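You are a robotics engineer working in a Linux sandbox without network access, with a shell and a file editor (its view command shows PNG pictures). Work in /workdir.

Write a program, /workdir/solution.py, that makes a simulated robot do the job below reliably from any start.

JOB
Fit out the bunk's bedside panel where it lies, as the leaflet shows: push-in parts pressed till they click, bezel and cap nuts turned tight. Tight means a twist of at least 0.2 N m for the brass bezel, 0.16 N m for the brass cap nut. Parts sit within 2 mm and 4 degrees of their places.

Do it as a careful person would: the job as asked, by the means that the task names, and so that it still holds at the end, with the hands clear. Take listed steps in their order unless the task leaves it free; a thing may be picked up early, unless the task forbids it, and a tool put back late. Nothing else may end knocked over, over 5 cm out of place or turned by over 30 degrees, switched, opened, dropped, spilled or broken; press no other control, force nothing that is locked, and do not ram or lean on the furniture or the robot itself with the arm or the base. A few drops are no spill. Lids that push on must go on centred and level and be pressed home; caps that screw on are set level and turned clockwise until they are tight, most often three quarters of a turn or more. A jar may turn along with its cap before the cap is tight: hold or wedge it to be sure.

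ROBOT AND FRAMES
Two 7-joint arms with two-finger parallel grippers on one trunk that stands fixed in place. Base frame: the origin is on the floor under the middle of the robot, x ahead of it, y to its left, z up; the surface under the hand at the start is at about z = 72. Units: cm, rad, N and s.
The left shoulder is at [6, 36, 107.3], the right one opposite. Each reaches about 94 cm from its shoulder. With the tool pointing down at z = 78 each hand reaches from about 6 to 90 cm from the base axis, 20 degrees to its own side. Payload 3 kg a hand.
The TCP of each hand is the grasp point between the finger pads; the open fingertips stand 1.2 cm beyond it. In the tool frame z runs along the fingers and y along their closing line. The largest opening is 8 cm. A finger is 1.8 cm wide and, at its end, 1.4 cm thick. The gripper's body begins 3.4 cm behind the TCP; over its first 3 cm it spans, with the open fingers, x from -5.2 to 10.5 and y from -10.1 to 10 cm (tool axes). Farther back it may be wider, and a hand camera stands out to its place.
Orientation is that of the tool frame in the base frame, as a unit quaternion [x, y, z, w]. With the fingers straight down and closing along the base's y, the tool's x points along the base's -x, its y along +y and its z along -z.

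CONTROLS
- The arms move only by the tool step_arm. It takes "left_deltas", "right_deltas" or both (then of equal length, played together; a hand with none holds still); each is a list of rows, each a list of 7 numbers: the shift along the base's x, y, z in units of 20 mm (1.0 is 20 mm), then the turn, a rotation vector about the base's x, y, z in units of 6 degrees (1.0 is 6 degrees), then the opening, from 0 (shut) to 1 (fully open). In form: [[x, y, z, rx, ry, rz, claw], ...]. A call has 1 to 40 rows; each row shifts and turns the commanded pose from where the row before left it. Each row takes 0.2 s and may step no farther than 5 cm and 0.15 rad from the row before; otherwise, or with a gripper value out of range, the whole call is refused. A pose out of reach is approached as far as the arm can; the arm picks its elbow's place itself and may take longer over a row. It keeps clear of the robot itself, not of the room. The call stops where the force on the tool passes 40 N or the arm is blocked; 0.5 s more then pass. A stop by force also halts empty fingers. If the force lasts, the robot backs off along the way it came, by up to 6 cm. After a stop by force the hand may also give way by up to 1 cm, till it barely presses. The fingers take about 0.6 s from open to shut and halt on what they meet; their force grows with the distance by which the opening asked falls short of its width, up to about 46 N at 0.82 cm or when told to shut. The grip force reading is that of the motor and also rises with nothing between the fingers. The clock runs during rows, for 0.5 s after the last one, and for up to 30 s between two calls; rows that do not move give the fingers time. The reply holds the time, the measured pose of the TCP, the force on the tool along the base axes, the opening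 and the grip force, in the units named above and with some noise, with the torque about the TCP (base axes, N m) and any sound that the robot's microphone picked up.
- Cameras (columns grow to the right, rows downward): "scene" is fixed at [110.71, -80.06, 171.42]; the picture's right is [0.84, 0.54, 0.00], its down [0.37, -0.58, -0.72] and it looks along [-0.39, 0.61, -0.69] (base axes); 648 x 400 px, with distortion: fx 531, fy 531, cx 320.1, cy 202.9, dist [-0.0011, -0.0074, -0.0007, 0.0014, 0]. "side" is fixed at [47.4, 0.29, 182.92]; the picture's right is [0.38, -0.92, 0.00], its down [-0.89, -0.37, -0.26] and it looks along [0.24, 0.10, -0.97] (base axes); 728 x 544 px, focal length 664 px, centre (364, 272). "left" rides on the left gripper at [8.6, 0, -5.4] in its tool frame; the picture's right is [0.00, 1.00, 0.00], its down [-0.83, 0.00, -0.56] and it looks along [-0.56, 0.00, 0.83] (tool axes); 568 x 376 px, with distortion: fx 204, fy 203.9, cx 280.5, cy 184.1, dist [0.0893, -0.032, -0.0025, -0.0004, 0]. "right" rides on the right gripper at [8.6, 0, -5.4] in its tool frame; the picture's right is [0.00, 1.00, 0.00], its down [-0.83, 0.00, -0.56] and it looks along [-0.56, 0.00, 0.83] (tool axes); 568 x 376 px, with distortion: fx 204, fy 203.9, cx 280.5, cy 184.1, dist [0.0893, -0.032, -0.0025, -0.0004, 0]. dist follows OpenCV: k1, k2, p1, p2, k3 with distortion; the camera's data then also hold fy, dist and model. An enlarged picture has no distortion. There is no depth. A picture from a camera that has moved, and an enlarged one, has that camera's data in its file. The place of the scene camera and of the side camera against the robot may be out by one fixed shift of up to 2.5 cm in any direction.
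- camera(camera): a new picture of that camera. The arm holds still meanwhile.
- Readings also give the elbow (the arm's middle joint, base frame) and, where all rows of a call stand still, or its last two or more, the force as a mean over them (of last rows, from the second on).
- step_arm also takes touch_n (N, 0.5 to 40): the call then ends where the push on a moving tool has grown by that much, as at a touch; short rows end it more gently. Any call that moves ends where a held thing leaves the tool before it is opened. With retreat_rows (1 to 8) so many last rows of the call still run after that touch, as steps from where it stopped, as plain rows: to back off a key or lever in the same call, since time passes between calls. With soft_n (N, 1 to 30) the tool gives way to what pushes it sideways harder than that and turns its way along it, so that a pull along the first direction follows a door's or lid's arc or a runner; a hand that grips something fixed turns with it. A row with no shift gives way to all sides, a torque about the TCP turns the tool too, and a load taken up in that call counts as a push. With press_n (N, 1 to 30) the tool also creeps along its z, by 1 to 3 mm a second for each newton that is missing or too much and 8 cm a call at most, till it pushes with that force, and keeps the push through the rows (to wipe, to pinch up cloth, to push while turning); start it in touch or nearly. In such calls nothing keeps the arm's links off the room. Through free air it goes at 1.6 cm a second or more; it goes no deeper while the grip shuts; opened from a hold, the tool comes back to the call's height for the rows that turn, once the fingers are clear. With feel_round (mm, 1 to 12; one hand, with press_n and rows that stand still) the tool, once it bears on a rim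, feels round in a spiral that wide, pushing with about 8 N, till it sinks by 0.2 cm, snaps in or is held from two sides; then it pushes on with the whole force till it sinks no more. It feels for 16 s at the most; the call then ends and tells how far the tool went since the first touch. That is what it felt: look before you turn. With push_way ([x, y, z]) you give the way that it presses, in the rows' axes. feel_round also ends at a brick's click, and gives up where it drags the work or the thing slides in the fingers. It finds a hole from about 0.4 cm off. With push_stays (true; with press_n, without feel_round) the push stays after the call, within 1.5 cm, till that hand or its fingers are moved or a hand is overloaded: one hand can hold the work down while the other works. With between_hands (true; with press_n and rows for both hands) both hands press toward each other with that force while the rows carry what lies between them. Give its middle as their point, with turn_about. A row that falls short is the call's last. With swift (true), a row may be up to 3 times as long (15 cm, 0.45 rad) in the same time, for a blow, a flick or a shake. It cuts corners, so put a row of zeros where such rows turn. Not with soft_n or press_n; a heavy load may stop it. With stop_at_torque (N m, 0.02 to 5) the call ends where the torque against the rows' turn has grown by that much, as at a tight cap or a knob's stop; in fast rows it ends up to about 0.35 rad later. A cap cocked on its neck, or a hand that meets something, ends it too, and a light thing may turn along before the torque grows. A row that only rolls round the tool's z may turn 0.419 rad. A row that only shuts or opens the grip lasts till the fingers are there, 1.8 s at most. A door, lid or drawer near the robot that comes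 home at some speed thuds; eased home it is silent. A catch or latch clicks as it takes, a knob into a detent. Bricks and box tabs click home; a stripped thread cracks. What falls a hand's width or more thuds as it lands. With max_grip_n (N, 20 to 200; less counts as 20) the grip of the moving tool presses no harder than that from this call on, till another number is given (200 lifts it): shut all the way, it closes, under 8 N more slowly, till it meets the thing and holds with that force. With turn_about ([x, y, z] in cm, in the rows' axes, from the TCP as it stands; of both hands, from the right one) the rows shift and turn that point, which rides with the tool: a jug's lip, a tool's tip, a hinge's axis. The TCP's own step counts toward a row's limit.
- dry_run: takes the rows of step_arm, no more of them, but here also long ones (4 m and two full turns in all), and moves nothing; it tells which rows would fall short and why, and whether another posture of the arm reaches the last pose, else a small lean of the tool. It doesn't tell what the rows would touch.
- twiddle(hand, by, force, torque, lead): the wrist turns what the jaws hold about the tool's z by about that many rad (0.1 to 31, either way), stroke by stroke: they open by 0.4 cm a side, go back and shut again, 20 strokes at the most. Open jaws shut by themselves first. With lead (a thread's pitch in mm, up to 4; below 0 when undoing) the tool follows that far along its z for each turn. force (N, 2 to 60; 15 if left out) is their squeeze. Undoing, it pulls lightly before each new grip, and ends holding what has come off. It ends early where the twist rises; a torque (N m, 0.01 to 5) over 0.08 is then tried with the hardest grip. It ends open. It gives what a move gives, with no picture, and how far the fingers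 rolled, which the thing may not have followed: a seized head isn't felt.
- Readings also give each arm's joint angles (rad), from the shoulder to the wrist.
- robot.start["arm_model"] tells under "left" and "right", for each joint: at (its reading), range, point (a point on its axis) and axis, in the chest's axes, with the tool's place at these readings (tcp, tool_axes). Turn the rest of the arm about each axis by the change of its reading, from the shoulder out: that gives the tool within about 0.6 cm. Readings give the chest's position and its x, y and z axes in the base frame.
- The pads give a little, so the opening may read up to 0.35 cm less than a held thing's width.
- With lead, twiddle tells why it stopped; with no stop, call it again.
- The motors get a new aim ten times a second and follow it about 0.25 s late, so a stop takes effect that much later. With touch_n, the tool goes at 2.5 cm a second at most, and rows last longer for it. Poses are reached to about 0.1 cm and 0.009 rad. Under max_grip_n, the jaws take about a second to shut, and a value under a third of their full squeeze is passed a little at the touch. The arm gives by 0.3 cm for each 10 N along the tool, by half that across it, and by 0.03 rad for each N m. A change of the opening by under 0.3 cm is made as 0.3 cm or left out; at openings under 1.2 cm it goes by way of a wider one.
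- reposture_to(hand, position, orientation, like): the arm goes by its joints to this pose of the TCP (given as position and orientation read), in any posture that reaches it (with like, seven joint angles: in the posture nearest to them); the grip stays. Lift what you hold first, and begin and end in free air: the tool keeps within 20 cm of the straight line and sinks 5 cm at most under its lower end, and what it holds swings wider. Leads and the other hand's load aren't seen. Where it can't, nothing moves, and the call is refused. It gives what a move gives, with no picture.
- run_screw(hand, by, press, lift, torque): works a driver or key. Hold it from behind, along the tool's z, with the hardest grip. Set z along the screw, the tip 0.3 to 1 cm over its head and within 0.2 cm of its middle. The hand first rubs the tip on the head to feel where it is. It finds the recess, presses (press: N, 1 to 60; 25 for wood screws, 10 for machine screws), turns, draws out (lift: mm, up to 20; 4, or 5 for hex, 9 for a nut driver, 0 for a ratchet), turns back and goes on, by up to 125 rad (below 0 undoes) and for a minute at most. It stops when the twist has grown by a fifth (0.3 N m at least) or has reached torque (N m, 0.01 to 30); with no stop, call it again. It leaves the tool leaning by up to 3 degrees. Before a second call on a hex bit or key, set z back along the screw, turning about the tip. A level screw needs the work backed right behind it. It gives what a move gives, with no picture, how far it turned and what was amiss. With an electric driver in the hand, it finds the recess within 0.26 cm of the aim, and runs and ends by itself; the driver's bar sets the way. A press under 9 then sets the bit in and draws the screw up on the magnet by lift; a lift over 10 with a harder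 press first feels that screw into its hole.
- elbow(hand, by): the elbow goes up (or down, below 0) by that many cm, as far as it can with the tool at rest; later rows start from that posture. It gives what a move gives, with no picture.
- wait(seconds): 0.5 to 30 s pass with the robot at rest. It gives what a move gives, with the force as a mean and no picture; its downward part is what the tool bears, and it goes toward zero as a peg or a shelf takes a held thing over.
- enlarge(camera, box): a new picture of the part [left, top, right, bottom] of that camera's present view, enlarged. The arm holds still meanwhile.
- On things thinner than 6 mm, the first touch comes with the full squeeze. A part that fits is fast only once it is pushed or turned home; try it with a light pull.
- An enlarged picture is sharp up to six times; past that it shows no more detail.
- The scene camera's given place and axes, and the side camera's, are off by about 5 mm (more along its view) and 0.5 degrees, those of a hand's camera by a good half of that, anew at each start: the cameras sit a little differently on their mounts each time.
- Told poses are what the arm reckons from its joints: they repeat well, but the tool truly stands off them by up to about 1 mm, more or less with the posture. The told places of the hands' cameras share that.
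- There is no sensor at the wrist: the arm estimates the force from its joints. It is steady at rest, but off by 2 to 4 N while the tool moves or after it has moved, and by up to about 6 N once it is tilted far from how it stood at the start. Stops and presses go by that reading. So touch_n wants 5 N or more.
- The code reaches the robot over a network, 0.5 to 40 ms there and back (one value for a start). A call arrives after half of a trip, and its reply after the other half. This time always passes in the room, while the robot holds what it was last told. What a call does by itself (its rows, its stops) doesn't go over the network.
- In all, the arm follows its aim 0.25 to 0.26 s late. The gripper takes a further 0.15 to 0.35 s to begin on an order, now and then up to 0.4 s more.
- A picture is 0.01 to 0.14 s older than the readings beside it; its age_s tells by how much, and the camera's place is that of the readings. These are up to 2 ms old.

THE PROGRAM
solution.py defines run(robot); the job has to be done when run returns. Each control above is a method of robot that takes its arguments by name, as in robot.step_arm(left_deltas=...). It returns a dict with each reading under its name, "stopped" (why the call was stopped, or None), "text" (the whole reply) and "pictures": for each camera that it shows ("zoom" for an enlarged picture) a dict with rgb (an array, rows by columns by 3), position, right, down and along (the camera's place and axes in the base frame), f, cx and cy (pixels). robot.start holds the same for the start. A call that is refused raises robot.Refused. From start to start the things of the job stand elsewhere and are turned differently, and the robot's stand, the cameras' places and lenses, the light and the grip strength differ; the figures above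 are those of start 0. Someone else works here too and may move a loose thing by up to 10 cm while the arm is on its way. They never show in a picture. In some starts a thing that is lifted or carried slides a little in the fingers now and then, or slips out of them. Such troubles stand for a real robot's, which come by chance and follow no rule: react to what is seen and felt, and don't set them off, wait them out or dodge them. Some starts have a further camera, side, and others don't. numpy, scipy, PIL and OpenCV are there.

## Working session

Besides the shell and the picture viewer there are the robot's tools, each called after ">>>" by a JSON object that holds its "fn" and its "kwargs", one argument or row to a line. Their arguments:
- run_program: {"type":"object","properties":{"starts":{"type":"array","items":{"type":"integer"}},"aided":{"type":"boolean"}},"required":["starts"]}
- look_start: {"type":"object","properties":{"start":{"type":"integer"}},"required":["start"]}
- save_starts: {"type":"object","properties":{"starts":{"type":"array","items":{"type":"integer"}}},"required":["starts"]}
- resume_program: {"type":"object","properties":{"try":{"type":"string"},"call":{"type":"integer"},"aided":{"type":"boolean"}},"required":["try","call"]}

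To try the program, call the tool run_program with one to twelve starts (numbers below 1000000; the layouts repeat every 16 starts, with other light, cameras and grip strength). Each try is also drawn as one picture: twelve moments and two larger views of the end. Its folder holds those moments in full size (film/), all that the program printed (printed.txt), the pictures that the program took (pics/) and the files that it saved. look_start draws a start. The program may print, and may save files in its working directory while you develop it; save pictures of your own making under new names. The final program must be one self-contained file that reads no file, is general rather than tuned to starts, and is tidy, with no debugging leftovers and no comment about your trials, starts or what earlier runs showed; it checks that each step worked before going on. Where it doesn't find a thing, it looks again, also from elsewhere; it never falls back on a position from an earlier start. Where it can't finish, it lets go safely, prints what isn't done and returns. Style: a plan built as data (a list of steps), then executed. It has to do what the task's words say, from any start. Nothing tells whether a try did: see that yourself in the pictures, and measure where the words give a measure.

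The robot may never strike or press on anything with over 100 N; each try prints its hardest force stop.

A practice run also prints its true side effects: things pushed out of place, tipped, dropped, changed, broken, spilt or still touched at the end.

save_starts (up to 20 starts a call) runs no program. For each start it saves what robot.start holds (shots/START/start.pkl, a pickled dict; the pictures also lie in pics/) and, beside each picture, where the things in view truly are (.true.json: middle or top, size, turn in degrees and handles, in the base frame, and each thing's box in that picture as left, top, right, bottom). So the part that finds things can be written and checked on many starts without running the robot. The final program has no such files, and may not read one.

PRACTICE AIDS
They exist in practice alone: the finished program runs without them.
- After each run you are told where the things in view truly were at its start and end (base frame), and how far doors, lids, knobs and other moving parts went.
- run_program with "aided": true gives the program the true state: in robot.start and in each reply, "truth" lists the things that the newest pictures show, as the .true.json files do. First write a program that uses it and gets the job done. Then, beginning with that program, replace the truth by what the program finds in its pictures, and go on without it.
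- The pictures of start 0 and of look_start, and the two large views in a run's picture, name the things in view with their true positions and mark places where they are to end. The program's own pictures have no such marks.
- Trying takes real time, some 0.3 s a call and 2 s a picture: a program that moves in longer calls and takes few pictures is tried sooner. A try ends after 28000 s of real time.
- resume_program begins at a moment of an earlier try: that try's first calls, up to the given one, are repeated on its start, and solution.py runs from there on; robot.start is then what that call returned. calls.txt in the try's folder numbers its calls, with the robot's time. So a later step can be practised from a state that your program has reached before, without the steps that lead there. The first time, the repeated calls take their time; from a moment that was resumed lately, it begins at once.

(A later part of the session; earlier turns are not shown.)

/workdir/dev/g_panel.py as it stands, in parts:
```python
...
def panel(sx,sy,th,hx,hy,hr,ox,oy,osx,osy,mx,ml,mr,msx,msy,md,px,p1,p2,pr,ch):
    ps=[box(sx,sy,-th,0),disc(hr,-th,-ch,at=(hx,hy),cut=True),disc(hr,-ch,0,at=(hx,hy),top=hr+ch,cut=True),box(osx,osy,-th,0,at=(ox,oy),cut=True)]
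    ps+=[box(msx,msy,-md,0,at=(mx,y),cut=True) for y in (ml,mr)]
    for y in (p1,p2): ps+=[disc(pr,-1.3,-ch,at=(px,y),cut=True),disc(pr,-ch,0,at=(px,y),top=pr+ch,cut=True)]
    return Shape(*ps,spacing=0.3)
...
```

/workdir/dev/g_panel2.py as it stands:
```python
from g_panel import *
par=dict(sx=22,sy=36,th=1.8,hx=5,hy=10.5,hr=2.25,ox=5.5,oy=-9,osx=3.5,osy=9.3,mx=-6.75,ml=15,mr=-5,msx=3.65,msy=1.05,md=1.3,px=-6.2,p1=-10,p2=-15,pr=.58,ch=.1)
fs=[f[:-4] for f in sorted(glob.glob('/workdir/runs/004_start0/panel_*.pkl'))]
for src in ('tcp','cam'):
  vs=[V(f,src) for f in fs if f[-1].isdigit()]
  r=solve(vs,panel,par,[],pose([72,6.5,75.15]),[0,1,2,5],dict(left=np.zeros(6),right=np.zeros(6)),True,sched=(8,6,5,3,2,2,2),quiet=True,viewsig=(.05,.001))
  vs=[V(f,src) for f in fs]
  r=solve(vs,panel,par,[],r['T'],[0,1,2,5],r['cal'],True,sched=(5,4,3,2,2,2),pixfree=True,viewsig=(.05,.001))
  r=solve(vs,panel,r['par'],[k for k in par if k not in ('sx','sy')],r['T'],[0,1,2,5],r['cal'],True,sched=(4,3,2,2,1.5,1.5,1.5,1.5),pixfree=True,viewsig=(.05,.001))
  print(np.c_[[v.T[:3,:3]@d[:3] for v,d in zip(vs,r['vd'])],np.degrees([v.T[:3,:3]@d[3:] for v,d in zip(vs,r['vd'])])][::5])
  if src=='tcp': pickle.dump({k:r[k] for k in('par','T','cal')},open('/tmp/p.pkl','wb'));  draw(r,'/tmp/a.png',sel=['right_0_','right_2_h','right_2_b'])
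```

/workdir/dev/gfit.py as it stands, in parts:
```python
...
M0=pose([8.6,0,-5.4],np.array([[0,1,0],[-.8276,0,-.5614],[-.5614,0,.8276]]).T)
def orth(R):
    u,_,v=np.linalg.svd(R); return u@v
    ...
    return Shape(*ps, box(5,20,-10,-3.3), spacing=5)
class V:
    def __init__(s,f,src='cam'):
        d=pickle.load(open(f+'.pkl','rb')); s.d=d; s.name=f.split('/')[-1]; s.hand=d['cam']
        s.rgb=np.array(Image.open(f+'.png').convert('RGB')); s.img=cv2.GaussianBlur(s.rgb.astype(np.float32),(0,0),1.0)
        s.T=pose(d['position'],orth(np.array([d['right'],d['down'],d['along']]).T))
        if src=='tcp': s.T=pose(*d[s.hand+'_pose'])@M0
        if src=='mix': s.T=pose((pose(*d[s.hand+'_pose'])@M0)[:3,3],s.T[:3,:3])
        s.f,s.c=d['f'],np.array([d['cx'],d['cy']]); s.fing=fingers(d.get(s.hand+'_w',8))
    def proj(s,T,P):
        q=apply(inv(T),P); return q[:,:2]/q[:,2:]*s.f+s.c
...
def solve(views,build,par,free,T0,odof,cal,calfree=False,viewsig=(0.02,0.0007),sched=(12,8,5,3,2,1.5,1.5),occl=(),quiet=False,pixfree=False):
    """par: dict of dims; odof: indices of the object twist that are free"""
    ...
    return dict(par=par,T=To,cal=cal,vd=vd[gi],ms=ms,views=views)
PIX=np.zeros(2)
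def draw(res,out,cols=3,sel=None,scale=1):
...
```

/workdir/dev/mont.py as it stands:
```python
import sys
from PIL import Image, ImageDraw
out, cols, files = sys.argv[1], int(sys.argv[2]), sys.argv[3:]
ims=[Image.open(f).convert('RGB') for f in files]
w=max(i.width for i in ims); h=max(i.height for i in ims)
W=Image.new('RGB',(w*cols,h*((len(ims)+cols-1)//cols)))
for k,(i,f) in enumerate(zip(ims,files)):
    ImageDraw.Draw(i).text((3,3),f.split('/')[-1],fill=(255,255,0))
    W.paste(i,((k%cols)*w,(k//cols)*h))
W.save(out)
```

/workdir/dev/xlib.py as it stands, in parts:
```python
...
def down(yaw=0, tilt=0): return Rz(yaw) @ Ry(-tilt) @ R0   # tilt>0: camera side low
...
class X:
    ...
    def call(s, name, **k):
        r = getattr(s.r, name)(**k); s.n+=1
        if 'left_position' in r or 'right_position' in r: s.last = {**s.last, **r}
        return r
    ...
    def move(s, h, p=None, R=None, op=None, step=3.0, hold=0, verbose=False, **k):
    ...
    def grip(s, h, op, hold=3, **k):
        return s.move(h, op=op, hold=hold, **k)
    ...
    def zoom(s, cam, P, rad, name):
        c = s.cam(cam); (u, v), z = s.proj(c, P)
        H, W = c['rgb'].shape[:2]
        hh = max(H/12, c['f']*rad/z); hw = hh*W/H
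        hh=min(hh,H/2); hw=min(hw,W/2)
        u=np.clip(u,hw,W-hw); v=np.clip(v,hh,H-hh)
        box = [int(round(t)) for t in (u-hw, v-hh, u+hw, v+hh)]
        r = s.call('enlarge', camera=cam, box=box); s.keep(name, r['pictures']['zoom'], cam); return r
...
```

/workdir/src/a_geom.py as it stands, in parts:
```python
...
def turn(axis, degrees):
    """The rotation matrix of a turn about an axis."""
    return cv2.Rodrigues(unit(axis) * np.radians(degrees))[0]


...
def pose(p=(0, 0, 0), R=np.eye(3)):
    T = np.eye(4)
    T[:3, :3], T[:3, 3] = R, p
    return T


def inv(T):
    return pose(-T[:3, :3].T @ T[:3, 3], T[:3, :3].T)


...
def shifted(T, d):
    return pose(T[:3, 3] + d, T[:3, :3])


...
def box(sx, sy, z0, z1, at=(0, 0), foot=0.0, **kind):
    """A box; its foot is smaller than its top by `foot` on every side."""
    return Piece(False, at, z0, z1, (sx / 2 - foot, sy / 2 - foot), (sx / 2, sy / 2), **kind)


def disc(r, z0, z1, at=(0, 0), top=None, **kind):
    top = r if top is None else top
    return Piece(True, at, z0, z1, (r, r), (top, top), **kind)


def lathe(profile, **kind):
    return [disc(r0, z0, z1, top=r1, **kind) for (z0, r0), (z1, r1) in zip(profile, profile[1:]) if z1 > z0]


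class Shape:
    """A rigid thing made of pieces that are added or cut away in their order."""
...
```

```bash
cd /workdir/dev; sed -i 's/top=hr+ch,cut=True/top=hr+ch,cut=True,creases=False/; s/top=pr+ch,cut=True/top=pr+ch,cut=True,creases=False/' g_panel.py; python3 g_panel2.py; cat > g_panel3.py <<'EOF'
from g_panel import *
import gfit
q=pickle.load(open('/tmp/p.pkl','rb'))
fs=[f[:-4] for f in sorted(glob.glob('/workdir/runs/004_start0/panel_*.pkl'))]
par=dict(q['par']); 
for k in (0.997,1,1.003):
  for pix in (0,-.5):
    gfit.PIX[:]=pix
    vs=[V(f,'cam') for f in fs]
    for v in vs: v.f*=k
    print(k,pix)
    r=solve(vs,panel,par,[k for k in par if k not in ('sx','sy')],q['T'],[0,1,2,5],q['cal'],True,sched=(3,2,2,1.5,1.5,1.5),viewsig=(.05,.001))
EOF
python3 g_panel3.py
```

```text
pose [72.     6.496 75.117] [0.    0.    0.147] rms 0.563 pix [-0.625  0.028]
left [ 0.015 -0.172 -0.2  ] [ 0.046 -0.071 -0.226]
right [0.032 0.076 0.124] [0.186 0.112 0.167]
th=1.890 hx=5.001 hy=10.503 hr=2.328 ox=5.502 oy=-8.990 osx=3.542 osy=9.342 mx=-6.743 ml=14.998 mr=-4.990 msx=3.652 msy=1.044 md=1.355(0.01) px=-6.197 p1=-9.992 p2=-14.989 pr=0.603 ch=0.101
pose [72.003  6.487 75.116] [0.    0.    0.175] rms 0.416 pix [-0.627  0.025]
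left [ 0.013 -0.191 -0.219] [ 0.026 -0.061 -0.271]
right [0.039 0.066 0.127] [0.167 0.098 0.155]
[[ 0.01   0.033 -0.039 -0.068 -0.058  0.056]
 [-0.028 -0.034  0.027  0.117  0.071 -0.013]
 [ 0.002  0.038  0.016 -0.053  0.043  0.173]
 [-0.016  0.02  -0.002  0.065  0.04  -0.208]
 [ 0.021 -0.013  0.027  0.042 -0.002  0.003]
 [ 0.009  0.002  0.024 -0.034  0.019  0.022]
 [-0.    -0.038 -0.046  0.01   0.087 -0.053]
 [ 0.002 -0.007 -0.006 -0.043  0.076  0.025]]

pose [71.989  6.512 75.156] [ 0.     0.    -0.112] rms 0.519 pix [-0.397  0.04 ]
left [ 0.068 -0.141 -0.272] [-0.031 -0.197 -0.022]
right [ 0.125 -0.016  0.132] [ 0.119 -0.077  0.35 ]
th=1.890 hx=4.999 hy=10.494 hr=2.329 ox=5.498 oy=-8.994 osx=3.541 osy=9.340 mx=-6.741 ml=14.996 mr=-5.002 msx=3.651 msy=1.046 md=1.385(0.01) px=-6.192 p1=-10.003 p2=-15.011 pr=0.605 ch=0.102
pose [71.996  6.499 75.173] [ 0.     0.    -0.146] rms 0.331 pix [-0.431  0.065]
left [ 0.063 -0.133 -0.284] [-0.046 -0.213  0.004]
right [ 0.124 -0.013  0.115] [ 0.105 -0.107  0.386]
[[ 0.025  0.007  0.027 -0.111  0.036 -0.04 ]
 [ 0.036 -0.011 -0.004 -0.034 -0.037  0.015]
 [ 0.042  0.003 -0.026 -0.054 -0.099 -0.011]
 [ 0.014 -0.074  0.007 -0.023 -0.01   0.031]
 [-0.018 -0.004  0.014 -0.009  0.002 -0.005]
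 [-0.025  0.02   0.001 -0.05  -0.     0.015]
 [-0.036  0.056 -0.021 -0.08  -0.003 -0.016]
 [-0.039  0.002  0.004 -0.039 -0.081 -0.01 ]]
0.997 0
th=1.890 hx=4.998 hy=10.499 hr=2.329 ox=5.496 oy=-8.988 osx=3.541 osy=9.340 mx=-6.735 ml=14.996 mr=-4.992 msx=3.652 msy=1.046 md=1.469(0.01) px=-6.191 p1=-9.991 p2=-15.004 pr=0.605 ch=0.102
pose [72.     6.492 75.21 ] [ 0.     0.    -0.115] rms 0.386 pix [-0.  0.]
left [ 0.077 -0.103 -0.243] [-0.018 -0.201 -0.017]
right [0.133 0.02  0.156] [ 0.138 -0.091  0.36 ]
0.997 -0.5
th=1.890 hx=4.998 hy=10.497 hr=2.330 ox=5.495 oy=-8.996 osx=3.542 osy=9.341 mx=-6.739 ml=14.992 mr=-4.999 msx=3.651 msy=1.046 md=1.434(0.01) px=-6.192 p1=-10.001 p2=-15.013 pr=0.605 ch=0.106
pose [72.003  6.5   75.207] [ 0.     0.    -0.169] rms 0.414 pix [0. 0.]
left [ 0.069 -0.112 -0.243] [ 0.001 -0.229  0.025]
right [0.124 0.008 0.153] [ 0.145 -0.116  0.4  ]
1 0
th=1.888 hx=4.998 hy=10.497 hr=2.329 ox=5.498 oy=-8.985 osx=3.541 osy=9.338 mx=-6.739 ml=14.998 mr=-4.994 msx=3.652 msy=1.046 md=1.403(0.01) px=-6.190 p1=-9.995 p2=-15.003 pr=0.605 ch=0.101
pose [71.996  6.494 75.159] [ 0.     0.    -0.125] rms 0.381 pix [-0.  0.]
left [ 0.075 -0.149 -0.269] [-0.058 -0.199 -0.013]
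right [ 0.133 -0.025  0.13 ] [ 0.098 -0.09   0.369]
1 -0.5
th=1.888 hx=4.997 hy=10.494 hr=2.330 ox=5.496 oy=-8.993 osx=3.542 osy=9.339 mx=-6.742 ml=14.995 mr=-5.001 msx=3.651 msy=1.046 md=1.394(0.01) px=-6.192 p1=-10.003 p2=-15.010 pr=0.605 ch=0.103
pose [72.     6.502 75.162] [ 0.     0.    -0.179] rms 0.41 pix [0. 0.]
left [ 0.067 -0.155 -0.272] [-0.041 -0.227  0.031]
right [ 0.126 -0.035  0.124] [ 0.104 -0.122  0.411]
1.003 0
th=1.886 hx=4.998 hy=10.495 hr=2.329 ox=5.499 oy=-8.982 osx=3.540 osy=9.334 mx=-6.740 ml=14.999 mr=-4.998 msx=3.654 msy=1.046 md=1.396(0.01) px=-6.189 p1=-9.999 p2=-15.004 pr=0.605 ch=0.099
pose [71.991  6.499 75.115] [ 0.     0.    -0.138] rms 0.383 pix [-0.  0.]
left [ 0.074 -0.192 -0.3  ] [-0.097 -0.198 -0.009]
right [ 0.135 -0.065  0.101] [ 0.061 -0.091  0.379]
1.003 -0.5
th=1.887 hx=4.997 hy=10.491 hr=2.330 ox=5.496 oy=-8.990 osx=3.541 osy=9.337 mx=-6.744 ml=14.996 mr=-5.003 msx=3.654 msy=1.046 md=1.389(0.01) px=-6.192 p1=-10.007 p2=-15.010 pr=0.606 ch=0.101
pose [71.994  6.507 75.117] [ 0.     0.    -0.187] rms 0.404 pix [0. 0.]
left [ 0.065 -0.198 -0.302] [-0.08  -0.224  0.033]
right [ 0.13  -0.077  0.095] [ 0.065 -0.127  0.419]
```

```bash
cd /workdir/dev; python3 - <<'EOF'
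s=open('gfit.py').read()
s=s.replace("def __init__(s,f,src='cam'):","def __init__(s,f,src='off',start=0):")
s=s.replace("        if src=='tcp':","        if src=='off': s.T=shifted(s.T,-d0(start,s.hand))\n        if src=='tcp':")
s=s.replace("class V:","""def d0(start,h):
    D=pickle.load(open(f'/workdir/shots/{start}/start.pkl','rb')); c=D['pictures'][h]
    T=pose(c['position'],orth(np.array([c['right'],c['down'],c['along']]).T))@inv(M0)
    return T[:3,3]-D[h+'_position']
class V:""")
s=s.replace("PIX=np.zeros(2)","PIX=np.array([-.5,0])")
open('gfit.py','w').write(s)
EOF
cat > g_panel4.py <<'EOF'
from g_panel import *
par=dict(sx=22,sy=36,th=1.9,hx=5,hy=10.5,hr=2.33,ox=5.5,oy=-9,osx=3.54,osy=9.34,mx=-6.75,ml=15,mr=-5,msx=3.65,msy=1.045,md=1.4,px=-6.2,p1=-10,p2=-15,pr=.605,ch=.1)
fs=[f[:-4] for f in sorted(glob.glob('/workdir/runs/004_start0/panel_*.pkl'))]
q=pickle.load(open('/tmp/p.pkl','rb'))
vs=[V(f) for f in fs]
r=solve(vs,panel,par,[],q['T'],[0,1,2,5],q['cal'],True,sched=(4,3,2,2,1.5,1.5,1.5,1.5),pixfree=True,viewsig=(.03,.001))
print(np.c_[[v.T[:3,:3]@d[:3] for v,d in zip(vs,r['vd'])],np.degrees([v.T[:3,:3]@d[3:] for v,d in zip(vs,r['vd'])])][::5])
pickle.dump({k:r[k] for k in('par','T','cal')},open('cal0.pkl','wb'))
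EOF
python3 g_panel4.py
cat > g_parts.py <<'EOF'
from gfit import *
CAL=pickle.load(open('/workdir/dev/cal0.pkl','rb'))['cal']
def can(rb,zf,rf,tf,rn,h,ri,zb): return Shape(disc(rb,0,zf),disc(rf,zf,zf+tf),disc(rn,zf+tf,h),disc(ri,zb,h,cut=True))
def bezel(r,h,ri,rt,zc): return Shape(disc(r,0,zc),disc(r,zc,h,top=rt),disc(2.4,0,h-.3,cut=True,creases=False),disc(ri,h-.3,h,cut=True))
def lens(r,h): return Shape(disc(r,0,h))
def lamp(r,h,rt,zc,rw,ry): return Shape(disc(r,0,zc),disc(r,zc,h,top=rt),disc(rw,h-.03,h,cut=True),disc(ry,h-.06,h-.03,cut=True))
def knob(r,h,rt,zc): return Shape(disc(r,0,zc),disc(r,zc,h,top=rt),spacing=.1)
def nut(r,zc,h,r1,z1): return Shape(disc(r,0,zc),*lathe([(zc,r),(z1,r1),(h,0.2)],creases=False),spacing=.1)
def cover(sx,sy,h,t,x1,x2,x3,a1,a2,a3,b1,b2,b3): return Shape(box(sx,sy,0,h),box(10.6,4.4,0,h-t,cut=True,creases=False),*[box(a,b,h-t,h,at=(x,0),cut=True) for x,a,b in((x1,a1,b1),(x2,a2,b2),(x3,a3,b3))])
def frame(sx,sy,h,t,bx,by,zb,x1,x2,x3,a1,a2,a3,b1,b2,b3): return Shape(box(bx,by,0,h-t),box(sx,sy,h-t,h),*[box(a,b,zb,h,at=(x,0),cut=True) for x,a,b in((x1,a1,b1),(x2,a2,b2),(x3,a3,b3))])
def ins(a,b,h,c): return Shape(box(a,b,0,c,foot=c),box(a,b,c,h),spacing=.1)
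def dimmer(a,b,h,c,r,H): return Shape(box(a,b,0,c,foot=c),box(a,b,c,h),disc(r,h,H),spacing=.1)
def rocker(a,b,h,c,pa,pb,H): return Shape(box(a,b,0,c,foot=c),box(a,b,c,h),box(pa,pb,h,H),spacing=.1)
def bracket(t,w,h,gy,gw,gd,sy,sr,sh,sg): return Shape(box(t,w,0,h),box(gd,gw,0,h,at=(sg*(t/2-gd/2),gy),cut=True),disc(sr,h,h+sh,at=(0,sy)))
def up(x,y,yaw,z=72): return pose([x,y,z],turn(Z,yaw))
def lying(x,y,yaw,half,mid):
    R=turn(Z,yaw)@turn(Y,-90); return pose(np.array([x,y,72+half])-R@[0,0,mid],R)
R3='/workdir/runs/003_start0/'; R4='/workdir/runs/004_start0/'
def go(name,files,build,par,T,dof,free=None,sched=(8,6,4,3,2,2,1.5,1.5),pre=(14,10,8,6),**k):
    print('==',name); vs=[V(f) for f in files]
    r=solve(vs,build,par,[],T,dof,CAL,sched=pre,quiet=True,**k)
    r=solve(vs,build,par,list(par) if free is None else free,r['T'],dof,CAL,sched=sched,**k); RES.append(r); return r
RES=[]
def both(n): return [R3+n+'_top',R3+n+'_side']
def show(out,cols=3): draw(dict(views=sum((r['views'] for r in RES),[]),ms=sum((r['ms'] for r in RES),[])),out,cols); RES.clear()
if __name__=='__main__':
    go('can',both('light_can'),can,dict(rb=2.3,zf=2.3,rf=2.85,tf=.3,rn=2.3,h=3.8,ri=2.03,zb=1.8),up(67.7,53.1,0),[0,1])
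    go('bezel',both('brass_bezel'),bezel,dict(r=2.9,h=2.95,ri=1.9,rt=2.75,zc=2.7),up(58.5,33.9,0),[0,1])
    go('lens',both('opal_lens'),lens,dict(r=2.3,h=1.3),up(58.6,42.6,0),[0,1])
    go('lamp',both('lamp_module'),lamp,dict(r=2,h=2.8,rt=1.9,zc=2.7,rw=1.6,ry=.7),up(90.2,36.6,0),[0,1])
    go('knob',both('dimmer_knob'),knob,dict(r=1.1,h=1.55,rt=1.0,zc=1.4),up(56.8,-36.3,0),[0,1])
    go('nut',both('brass_cap_nut'),nut,dict(r=1.25,zc=1.2,h=1.8,r1=.85,z1=1.6),up(85.6,-29.9,0),[0,1])
    show('/tmp/a.png')
    w=dict(x1=-2.9,x2=-.2,x3=2.8,a1=1.65,a2=2.05,a3=2.45,b1=2.45,b2=2.05,b3=2.45)
    go('cover',both('switch_cover'),cover,dict(sx=11.6,sy=5.2,h=1.2,t=.3,**w),up(65.4,-34.6,-88),[0,1,5])
    go('frame',both('mounting_frame'),frame,dict(sx=10.6,sy=4.4,h=3.4,t=.6,bx=9.3,by=3.5,zb=1.4,**w),up(55.8,-20.3,92),[0,1,5])
    go('charging',both('charging_insert')+[R4+'charge_0',R4+'charge_60',R4+'charge_-60'],ins,dict(a=2,b=2,h=2.9,c=.15),lying(56.7,-28.8,135,1,1.45),[0,1,5])
    go('dimmer',both('dimmer_insert'),dimmer,dict(a=2.4,b=2.4,h=2.7,c=.15,r=.3,H=3.9),lying(87.4,-22.7,33,1.2,1.95),[0,1,5])
    go('rocker',both('rocker_insert'),rocker,dict(a=1.6,b=2.4,h=2.6,c=.15,pa=1.1,pb=1.8,H=2.9),lying(88.7,-9.1,8,.8,1.45),[0,1,5])
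    show('/tmp/b.png')
EOF
python3 g_parts.py
```

```text
pose [71.985  6.493 75.176] [0.    0.    0.045] rms 0.348 pix [0.055 0.069]
left [ 0.046 -0.185 -0.283] [-0.034 -0.113 -0.15 ]
right [0.064 0.043 0.083] [ 0.105 -0.006  0.229]
[[ 0.01   0.042  0.028 -0.094  0.045 -0.022]
 [-0.008  0.008 -0.007 -0.037 -0.043  0.024]
 [-0.024  0.009 -0.024 -0.036 -0.079 -0.033]
 [ 0.003 -0.014  0.005 -0.014 -0.012  0.033]
 [ 0.011 -0.008  0.014 -0.017 -0.014 -0.007]
 [-0.001 -0.     0.003 -0.055 -0.001  0.016]
 [ 0.001 -0.026 -0.017 -0.104 -0.015 -0.01 ]
 [ 0.008 -0.011 -0.001 -0.039 -0.099 -0.007]]
== can
rb=2.267(0.01) zf=2.428(0.03) rf=2.857 tf=0.284(0.01) rn=2.304 h=3.830(0.02) ri=2.128 zb=1.469(0.04)
pose [67.767 53.1   72.   ] [0. 0. 0.] rms 0.51 pix [0. 0.]
== bezel
r=2.899 h=2.975 ri=1.899 rt=2.709 zc=2.641(0.02)
pose [58.604 33.86  72.   ] [0. 0. 0.] rms 0.728 pix [0. 0.]
== lens
r=2.291 h=1.108
pose [58.711 42.602 72.   ] [0. 0. 0.] rms 0.171 pix [0. 0.]
== lamp
r=2.015 h=2.730(0.01) rt=1.896(0.30) zc=2.576(0.01) rw=1.613 ry=0.690
pose [90.307 36.63  72.   ] [0. 0. 0.] rms 0.612 pix [ 0. -0.]
== knob
r=1.107(0.30) h=1.546 rt=0.987 zc=1.380(0.01)
pose [ 56.841 -36.325  72.   ] [0. 0. 0.] rms 0.811 pix [-0.  0.]
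== nut
r=1.254 zc=1.230(0.01) h=1.800(0.30) r1=0.891(0.20) z1=1.643(0.23)
pose [ 85.825 -29.918  72.   ] [0. 0. 0.] rms 0.978 pix [0. 0.]
== cover
sx=11.584(0.01) sy=5.188 h=1.122 t=0.340 x1=-3.027 x2=-0.199 x3=2.914 a1=1.818 a2=2.233 a3=2.574 b1=2.671 b2=2.194 b3=2.648
pose [ 65.423 -34.635  72.   ] [  0.      0.    -88.065] rms 0.75 pix [-0.  0.]
== frame
sx=10.612(0.26) sy=4.484(0.18) h=3.439(0.23) t=0.600(0.30) bx=9.300(0.30) by=3.500(0.30) zb=1.400(0.30) x1=-2.994(0.20) x2=-0.190(0.30) x3=2.860(0.12) a1=1.672(0.05) a2=2.049(0.30) a3=2.281(0.06) b1=2.256(0.18) b2=2.063(0.16) b3=2.546(0.17)
pose [ 55.692 -20.314  72.   ] [ 0.     0.    92.232] rms 0.33 pix [0. 0.]
== charging
a=2.007 b=2.014 h=2.915 c=0.119
pose [ 55.671 -27.766  73.   ] [100.534 -42.121 100.534] rms 0.426 pix [-0.  0.]
== dimmer
a=2.370 b=2.367 h=2.796 c=0.003 r=0.301 H=3.865(0.01)
pose [ 89.005 -21.631  73.2  ] [ 26.091 -87.227  26.091] rms 0.26 pix [0. 0.]
== rocker
a=1.615(0.01) b=2.421 h=2.618(0.01) c=0.001 pa=1.207 pb=1.829 H=2.865(0.01)
pose [90.025 -8.919 72.8  ] [  6.052 -89.852   6.052] rms 0.497 pix [0. 0.]
```

View /tmp/a.png

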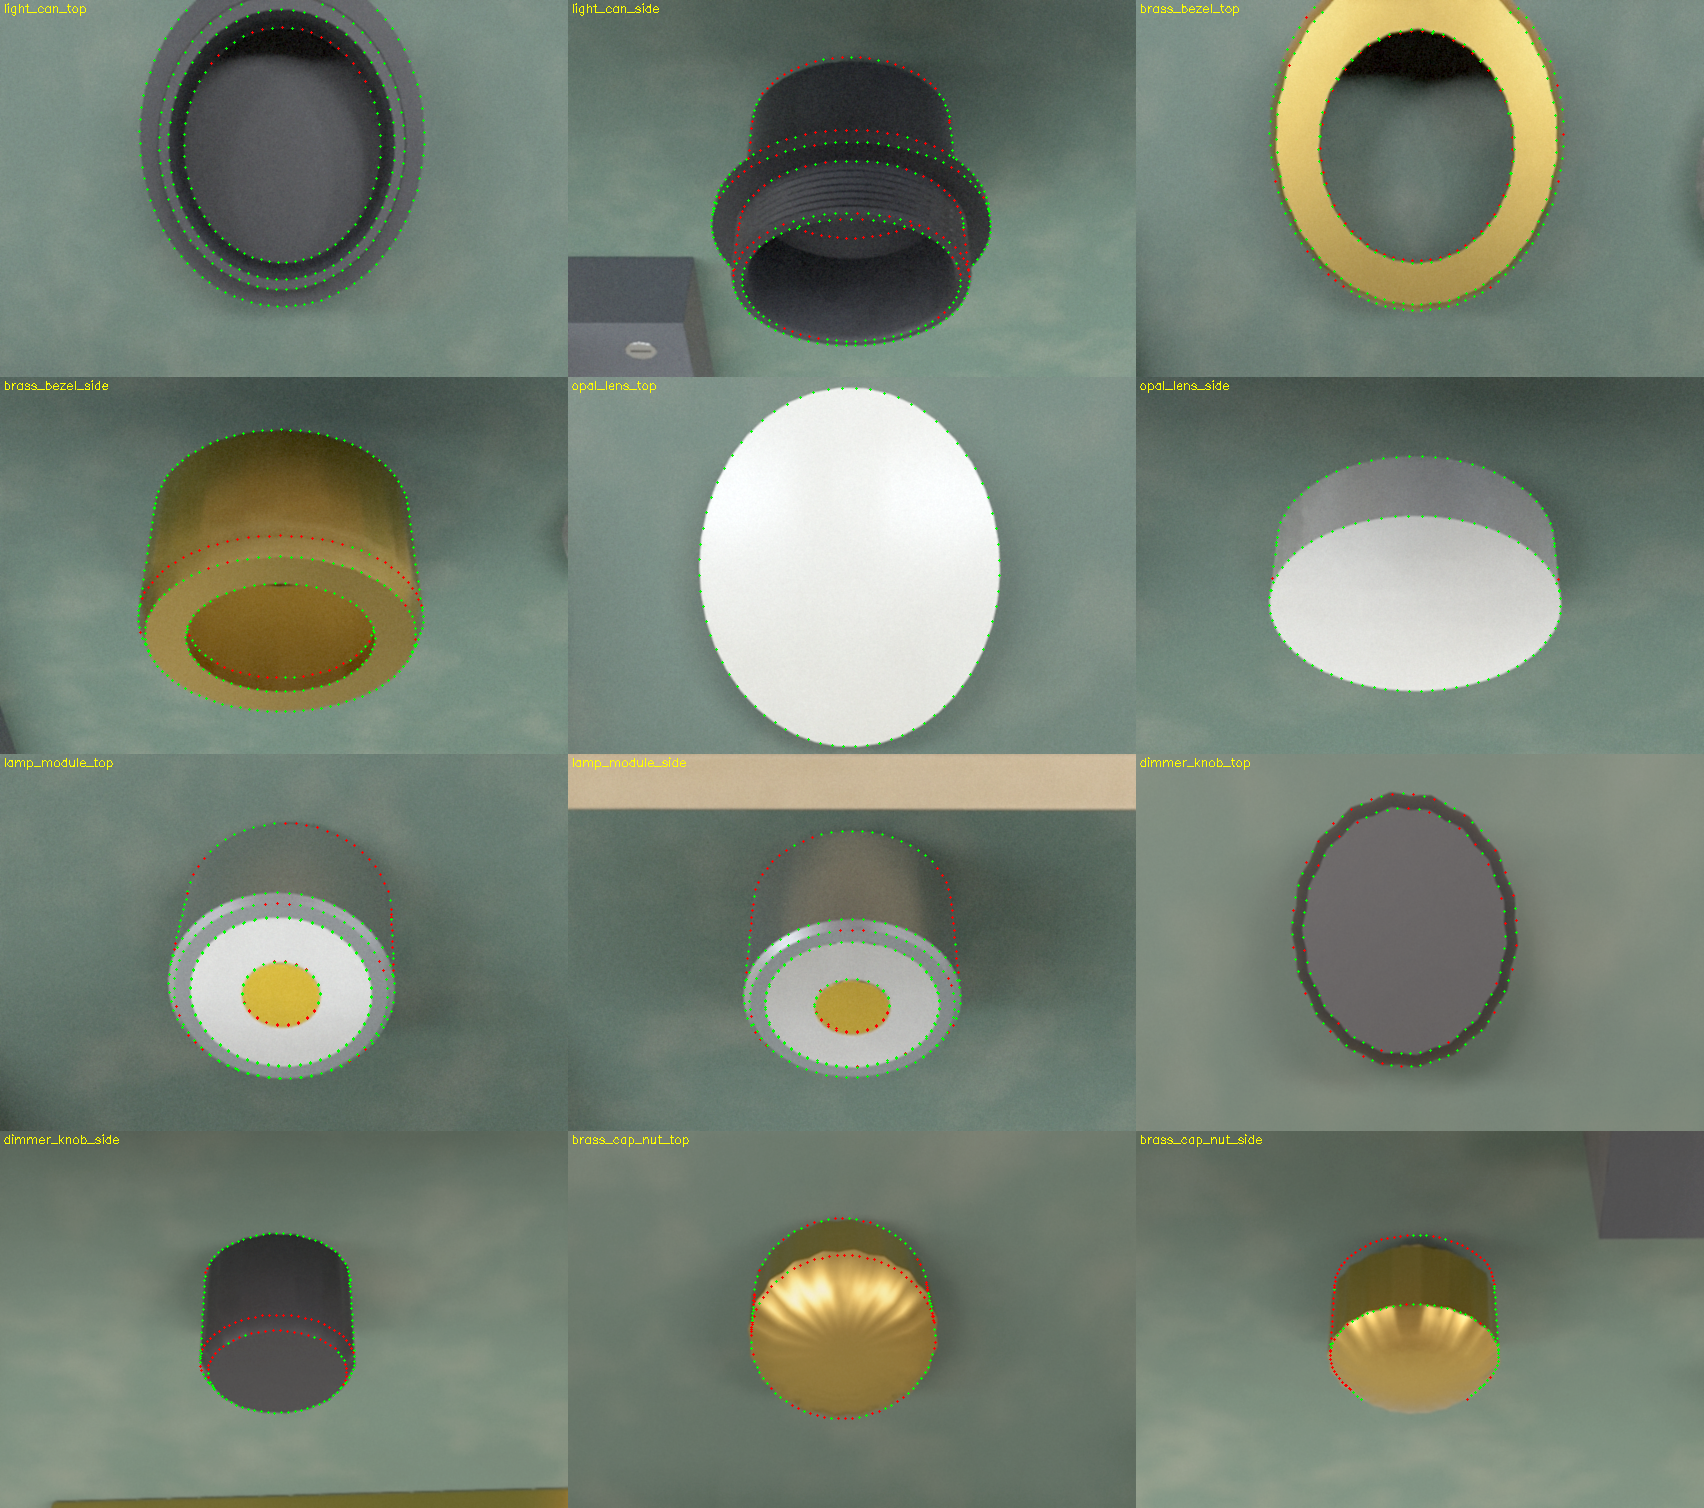

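View /tmp/b.png

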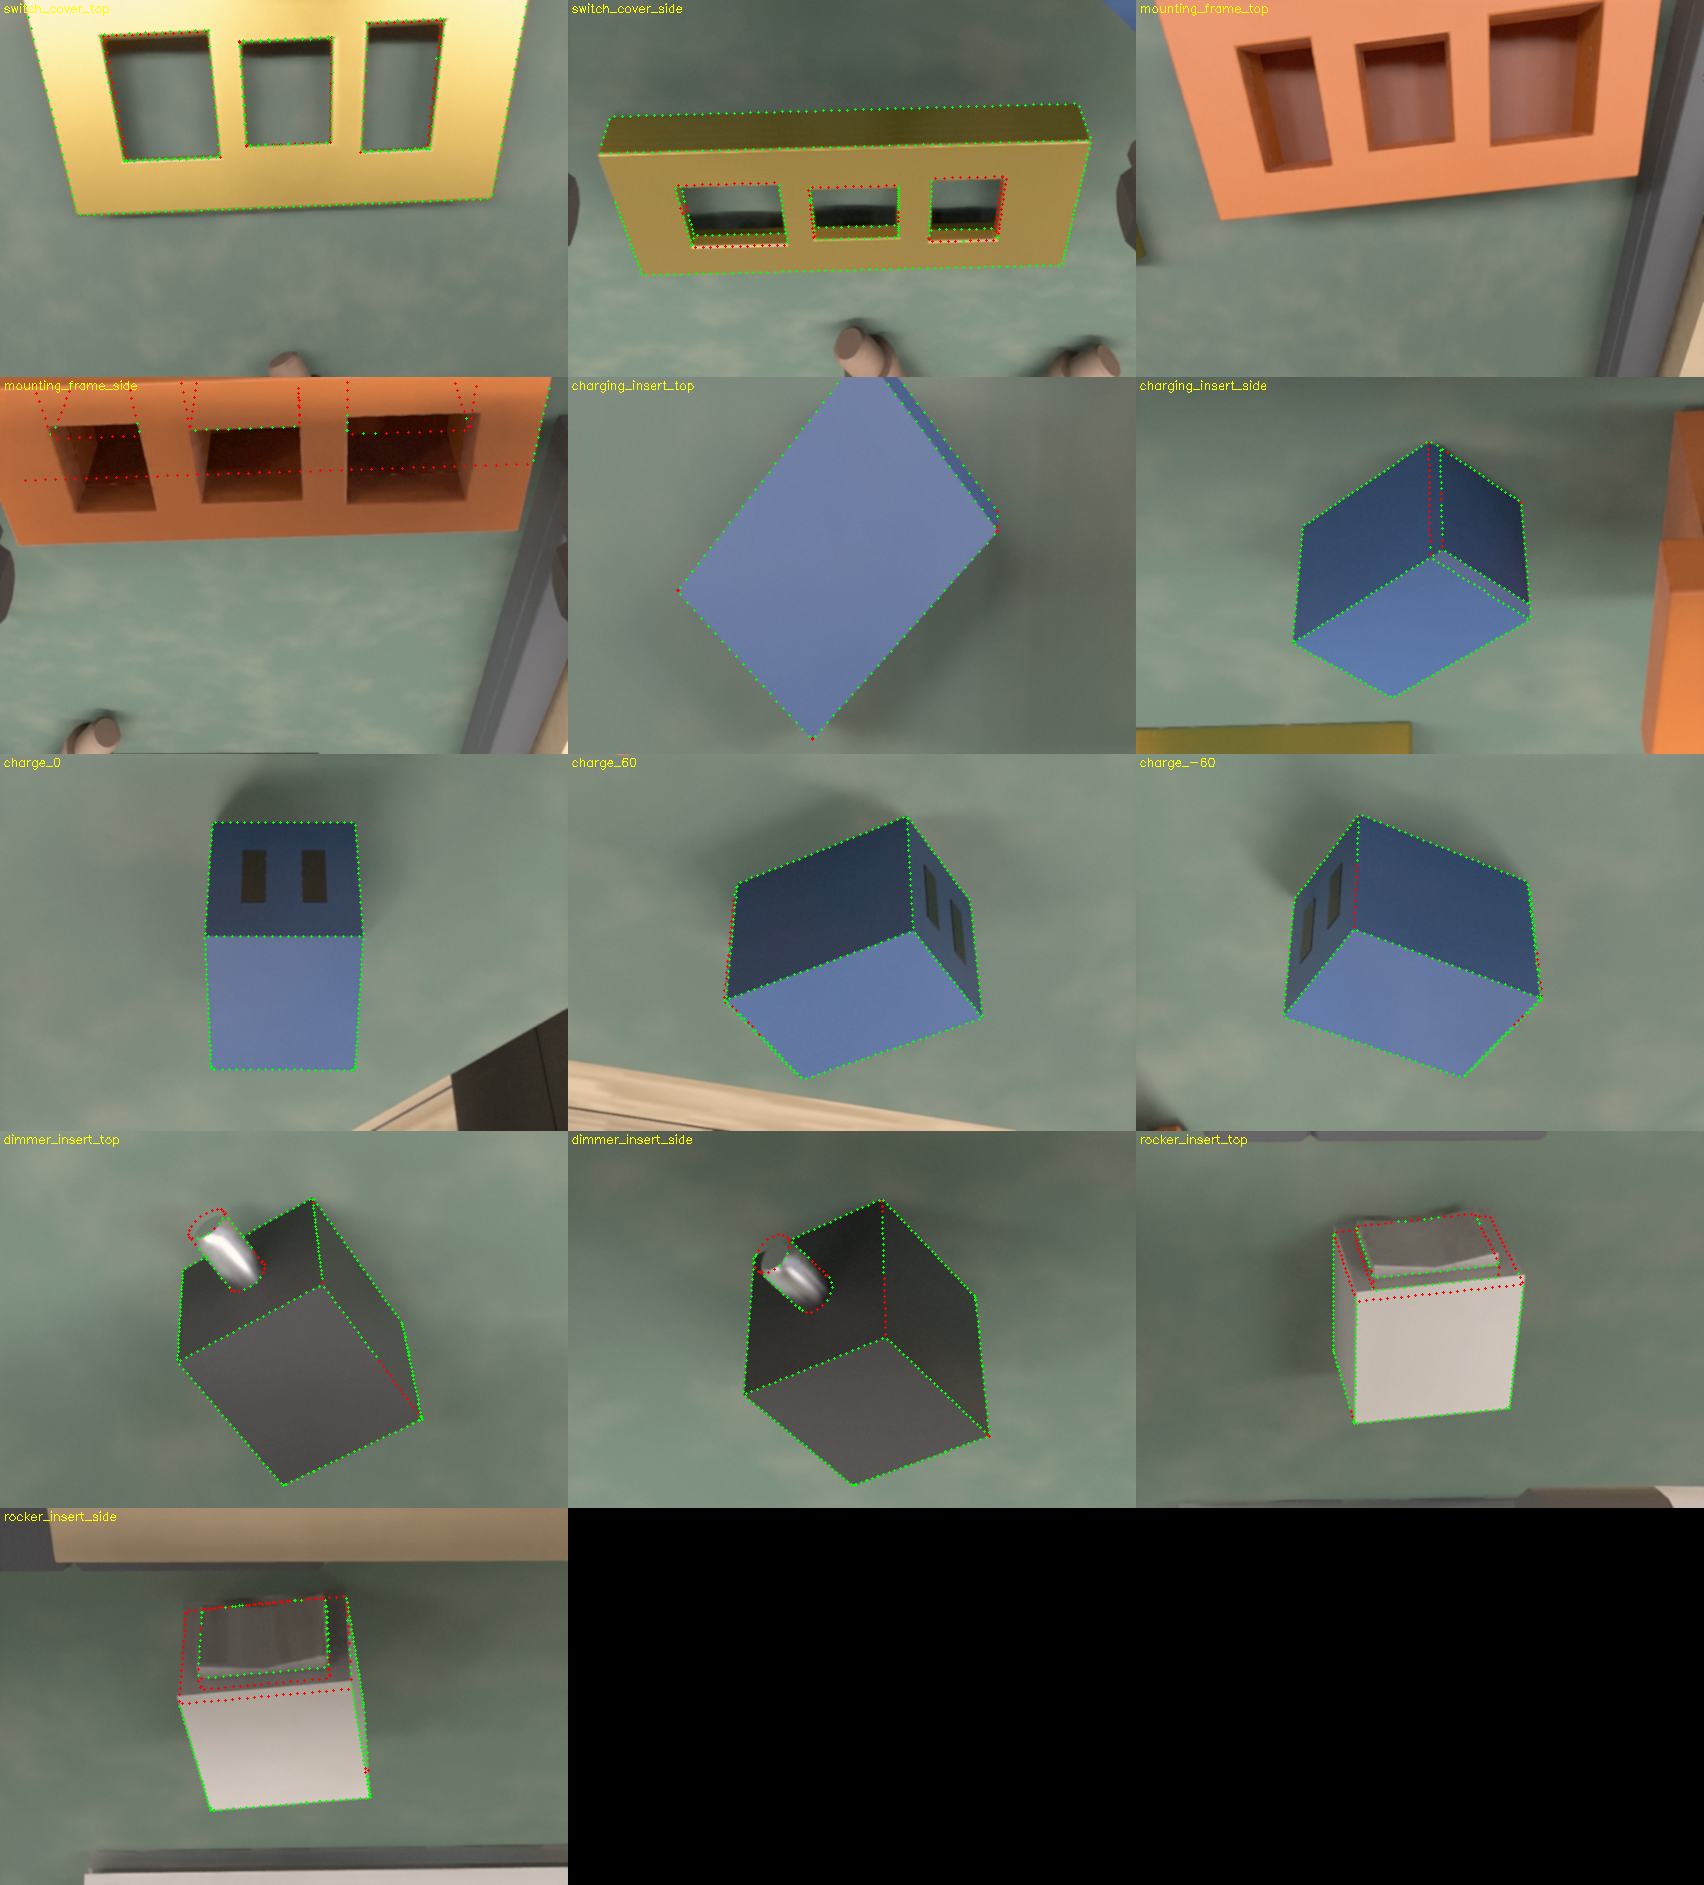

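```bash
cd /workdir; cat > dev/e3.py <<'EOF'
def run(robot):
    x = X(robot)
    def truth(n, near=None):
        r=robot.camera(camera='side'); l=[t for t in r['truth'] if t['name']==n]
        if not l: l=[t for t in robot.camera(camera='scene')['truth'] if t['name']==n]
        if not l: l=[t for t in robot.start['truth'] if t['name']==n]
        if near is not None: l.sort(key=lambda t:np.linalg.norm(np.array(t['centre'][:2])-near))
        return l[0]
    def show(h,n,P,yaw,w,tilt=0,rad=4,off=1.0):
        o='right' if h=='left' else 'left'; sg=1 if h=='left' else -1; nm=n.replace(' ','_')
        R=down(yaw,tilt); P=np.array(P,float)
        x.move(h,[P[0]-(4 if tilt else 0),P[1],88],R,op=min(8,w+1.6))
        x.move(h,P+[0,0,3],R); x.zoom(h,P,rad,nm+'_pre')
        x.move(h,P,R,hold=2,touch_n=12); r=x.grip(h,0,6); print(n,'width',r[h+'_gripper_width'],r[h+'_grasp_force'],r[h+'_position'],r[h+'_contact_force'])
        x.move(h,P+[0,0,4],R,step=1); r=x.move(h,[P[0]-(4 if tilt else 0),P[1],92],R,hold=2); print('   ',r[h+'_gripper_width'],r[h+'_contact_force'])
        p,R_=x.pose(h); x.zoom(h,p+R_[:,2]*off,rad,nm+'_own')
        x.move(h,[60,sg*14,100],down(-sg*45,0))
        for k,(yw,tl) in enumerate(((90,75),(50,50))):
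            x.move(h,[60,sg*6,98],down(-sg*yw,tl),hold=2); p,R_=x.pose(h); x.zoom(o,p+R_[:,2]*off,rad,f'{nm}_u{k}')
        x.move(h,[60,sg*14,100],down(-sg*45,0))
        x.move(h,[P[0]-(4 if tilt else 0),P[1],92],R); x.move(h,P+[0,0,2],R,hold=2); x.move(h,P+[0,0,.03],R,touch_n=15); x.grip(h,min(8,w+1.6),4); x.move(h,P+[-2 if tilt else 0,0,12],R)
    x.move('right',[60,-6,102],down(90,40),op=8)
    for n,z,w,yaw,tilt,rad in (('light can',75.3,4.7,0,0,4),('opal lens',73.4,4.6,-70,0,3.5),('brass bezel',74.2,5.8,-70,0,4),('left ledge bracket',77.6,1.8,0,0,6),('ledge board',77.2,1,-90,0,8)):
        t=truth(n); show('left',n,[*t['centre'][:2],z],yaw,w,tilt,rad,2 if 'ledge' in n else 1)
    x.move('right',[60,-30,102],down(0,0)); x.move('left',[60,6,102],down(-90,40),op=8)
    x.move('right',[62,-20,84],down(0,0)); x.call('wait',seconds=1); print(truth('mounting frame'))
    x.move('right',[60,-20,88],down(0,0)); x.call('wait',seconds=3); print(truth('mounting frame'))
    for n,z,w,rad in (('dimmer knob',73.5,2.2,2),('brass cap nut',73.5,2.5,2),('switch cover',73.4,5.2,5),('mounting frame',75.4,4.4,5),('book bar',73.4,1.8,8)):
        t=truth(n,[55,-10]); yaw=t['yaw']%180 if w>4 or n=='book bar' else 90
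        show('right',n,[*t['centre'][:2],z],yaw,w,0,rad)
EOF
cat dev/xlib.py dev/e3.py > solution.py
```

```text
(no output)
```

>>> {"fn": "run_program", "kwargs": {
  "starts": [0],
  "aided": true
}}

```text
start 0: the program ran to its end; ended at 316 s after 209 calls; force stops 0; side effects: none; picture: runs/005_start0/film.png
truly, at the start (base frame, cm): opal lens middle [58.6, 42.6, 72.6], turned -104.0 degrees; ledge board middle [83.4, 38.5, 74.9], turned -90.0 degrees; book bar middle [56.7, 7.1, 72.5], turned 81.0 degrees; light can middle [67.7, 53.1, 73.9], turned -85.0 degrees; lamp module middle [90.2, 36.6, 73.4], turned 118.0 degrees; brass bezel middle [58.5, 33.9, 73.5], turned -46.0 degrees; mounting frame middle [63.4, -19.8, 73.7], turned 95.0 degrees; rocker insert middle [88.7, -9.1, 72.8], turned 8.0 degrees; charging insert middle [56.7, -28.8, 73.0], turned 135.0 degrees; dimmer insert middle [87.4, -22.7, 73.2], turned 33.0 degrees; switch cover middle [65.4, -34.6, 72.6], turned -88.0 degrees; dimmer knob middle [56.8, -36.3, 72.8], turned 116.0 degrees; left ledge bracket middle [75.9, 43.5, 76.7], turned -90.0 degrees; brass cap nut middle [85.6, -29.9, 72.9], turned 103.0 degrees; right ledge bracket middle [75.9, 33.5, 76.7], turned -90.0 degrees; brass cap nut middle [55.3, -9.9, 72.9], turned 173.0 degrees
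truly, at the end (base frame, cm): opal lens middle [58.6, 42.6, 72.6], turned -105.0 degrees; ledge board middle [83.4, 38.5, 74.9], turned -90.0 degrees; book bar middle [56.7, 7.1, 72.5], turned 81.0 degrees; light can middle [76.6, 56.1, 73.9], turned -84.0 degrees; lamp module middle [90.2, 36.6, 73.4], turned 118.0 degrees; brass bezel middle [58.5, 33.9, 73.5], turned -46.0 degrees; mounting frame middle [63.4, -19.7, 73.7], turned 95.0 degrees; rocker insert middle [88.7, -9.1, 72.8], turned 8.0 degrees; charging insert middle [56.7, -28.8, 73.0], turned 135.0 degrees; dimmer insert middle [87.4, -22.7, 73.2], turned 33.0 degrees; switch cover middle [65.4, -34.7, 72.6], turned -88.0 degrees; dimmer knob middle [56.7, -36.3, 72.8], turned 116.0 degrees; left ledge bracket middle [75.8, 43.5, 76.7], turned -90.0 degrees; brass cap nut middle [85.6, -29.9, 72.9], turned 103.0 degrees; right ledge bracket middle [75.9, 33.5, 76.7], turned -90.0 degrees; brass cap nut middle [55.3, -9.9, 72.9], turned 173.0 degrees
light can width 0.0 35.5 [67.66, 53.05, 75.25] [-1.0, 3.5, 0.8]
    0.0 [-2.5, -0.4, -0.6]
opal lens width 4.42 45.9 [58.6, 42.61, 73.45] [0.1, 1.6, 0.2]
    4.42 [-3.0, 0.3, 1.7]
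brass bezel width 5.72 46.0 [58.4, 33.85, 74.22] [-2.9, 1.1, 1.7]
    5.72 [-2.9, 1.2, -0.1]
left ledge bracket width 1.8 46.1 [75.96, 43.52, 77.57] [-1.7, 0.0, 1.4]
    1.8 [-2.5, 0.3, 1.4]
ledge board width 0.95 46.4 [83.36, 38.48, 77.21] [-2.1, 0.6, 2.5]
    0.95 [-2.2, 1.8, 0.5]
{'name': 'mounting frame', 'centre': [63.4, -19.8, 73.7], 'size': [10.6, 4.4, 3.4], 'yaw': 95.0, 'tilt': 0, 'foot_top_z': [72.0, 75.4]}
{'name': 'mounting frame', 'centre': [63.4, -19.8, 73.7], 'size': [10.6, 4.4, 3.4], 'yaw': 95.0, 'tilt': 0, 'foot_top_z': [72.0, 75.4]}
dimmer knob width 2.05 46.3 [56.72, -36.34, 73.44] [-0.3, 2.5, 0.7]
    2.05 [-0.2, 3.3, -1.9]
brass cap nut width 2.4 45.7 [55.33, -9.96, 73.5] [2.3, 2.5, 0.9]
    2.4 [-0.9, 1.7, -2.1]
switch cover width 5.12 45.7 [65.4, -34.64, 73.42] [1.0, 3.7, -0.1]
    5.12 [-0.1, 0.3, -2.0]
mounting frame width 4.33 46.0 [63.35, -19.87, 75.37] [-0.4, 1.4, -0.1]
    4.33 [-0.3, 1.7, -0.1]
  pos err right [ 1.78 -7.02 -0.19]
  pos err right [ 1.79 -7.04 11.4 ]
  pos err right [ 1.79 -7.04 14.4 ]
book bar width 0.0 34.3 [58.48, 0.06, 87.8] [1.6, 1.3, 0.4]
  pos err right [ 1.78 -7.04 10.4 ]
  pos err right [ 1.79 -7.04 -4.2 ]
    0.0 [1.5, 1.3, 0.5]
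  pos err right [ 1.06 -6.19  2.38]
  pos err right [ 1.05 -6.18 18.96]
  pos err right [ 1.05 -6.18 20.93]
  pos err right [ 0.97 -6.19  8.95]
```

```bash
cd /workdir/runs/005_start0; python3 ../../dev/mont.py /tmp/a.png 3 opal*_own.png opal*_u?.png brass_bez*_own.png brass_bez*_u?.png left*_own.png left*_u?.png ledge*_own.png ledge*_u?.png;  python3 ../../dev/mont.py /tmp/b.png 3 dimm*_own.png dimm*_u?.png brass_c*_own.png brass_c*_u?.png sw*_own.png sw*_u?.png mou*_own.png mou*_u?.png
```

```text
(no output)
```

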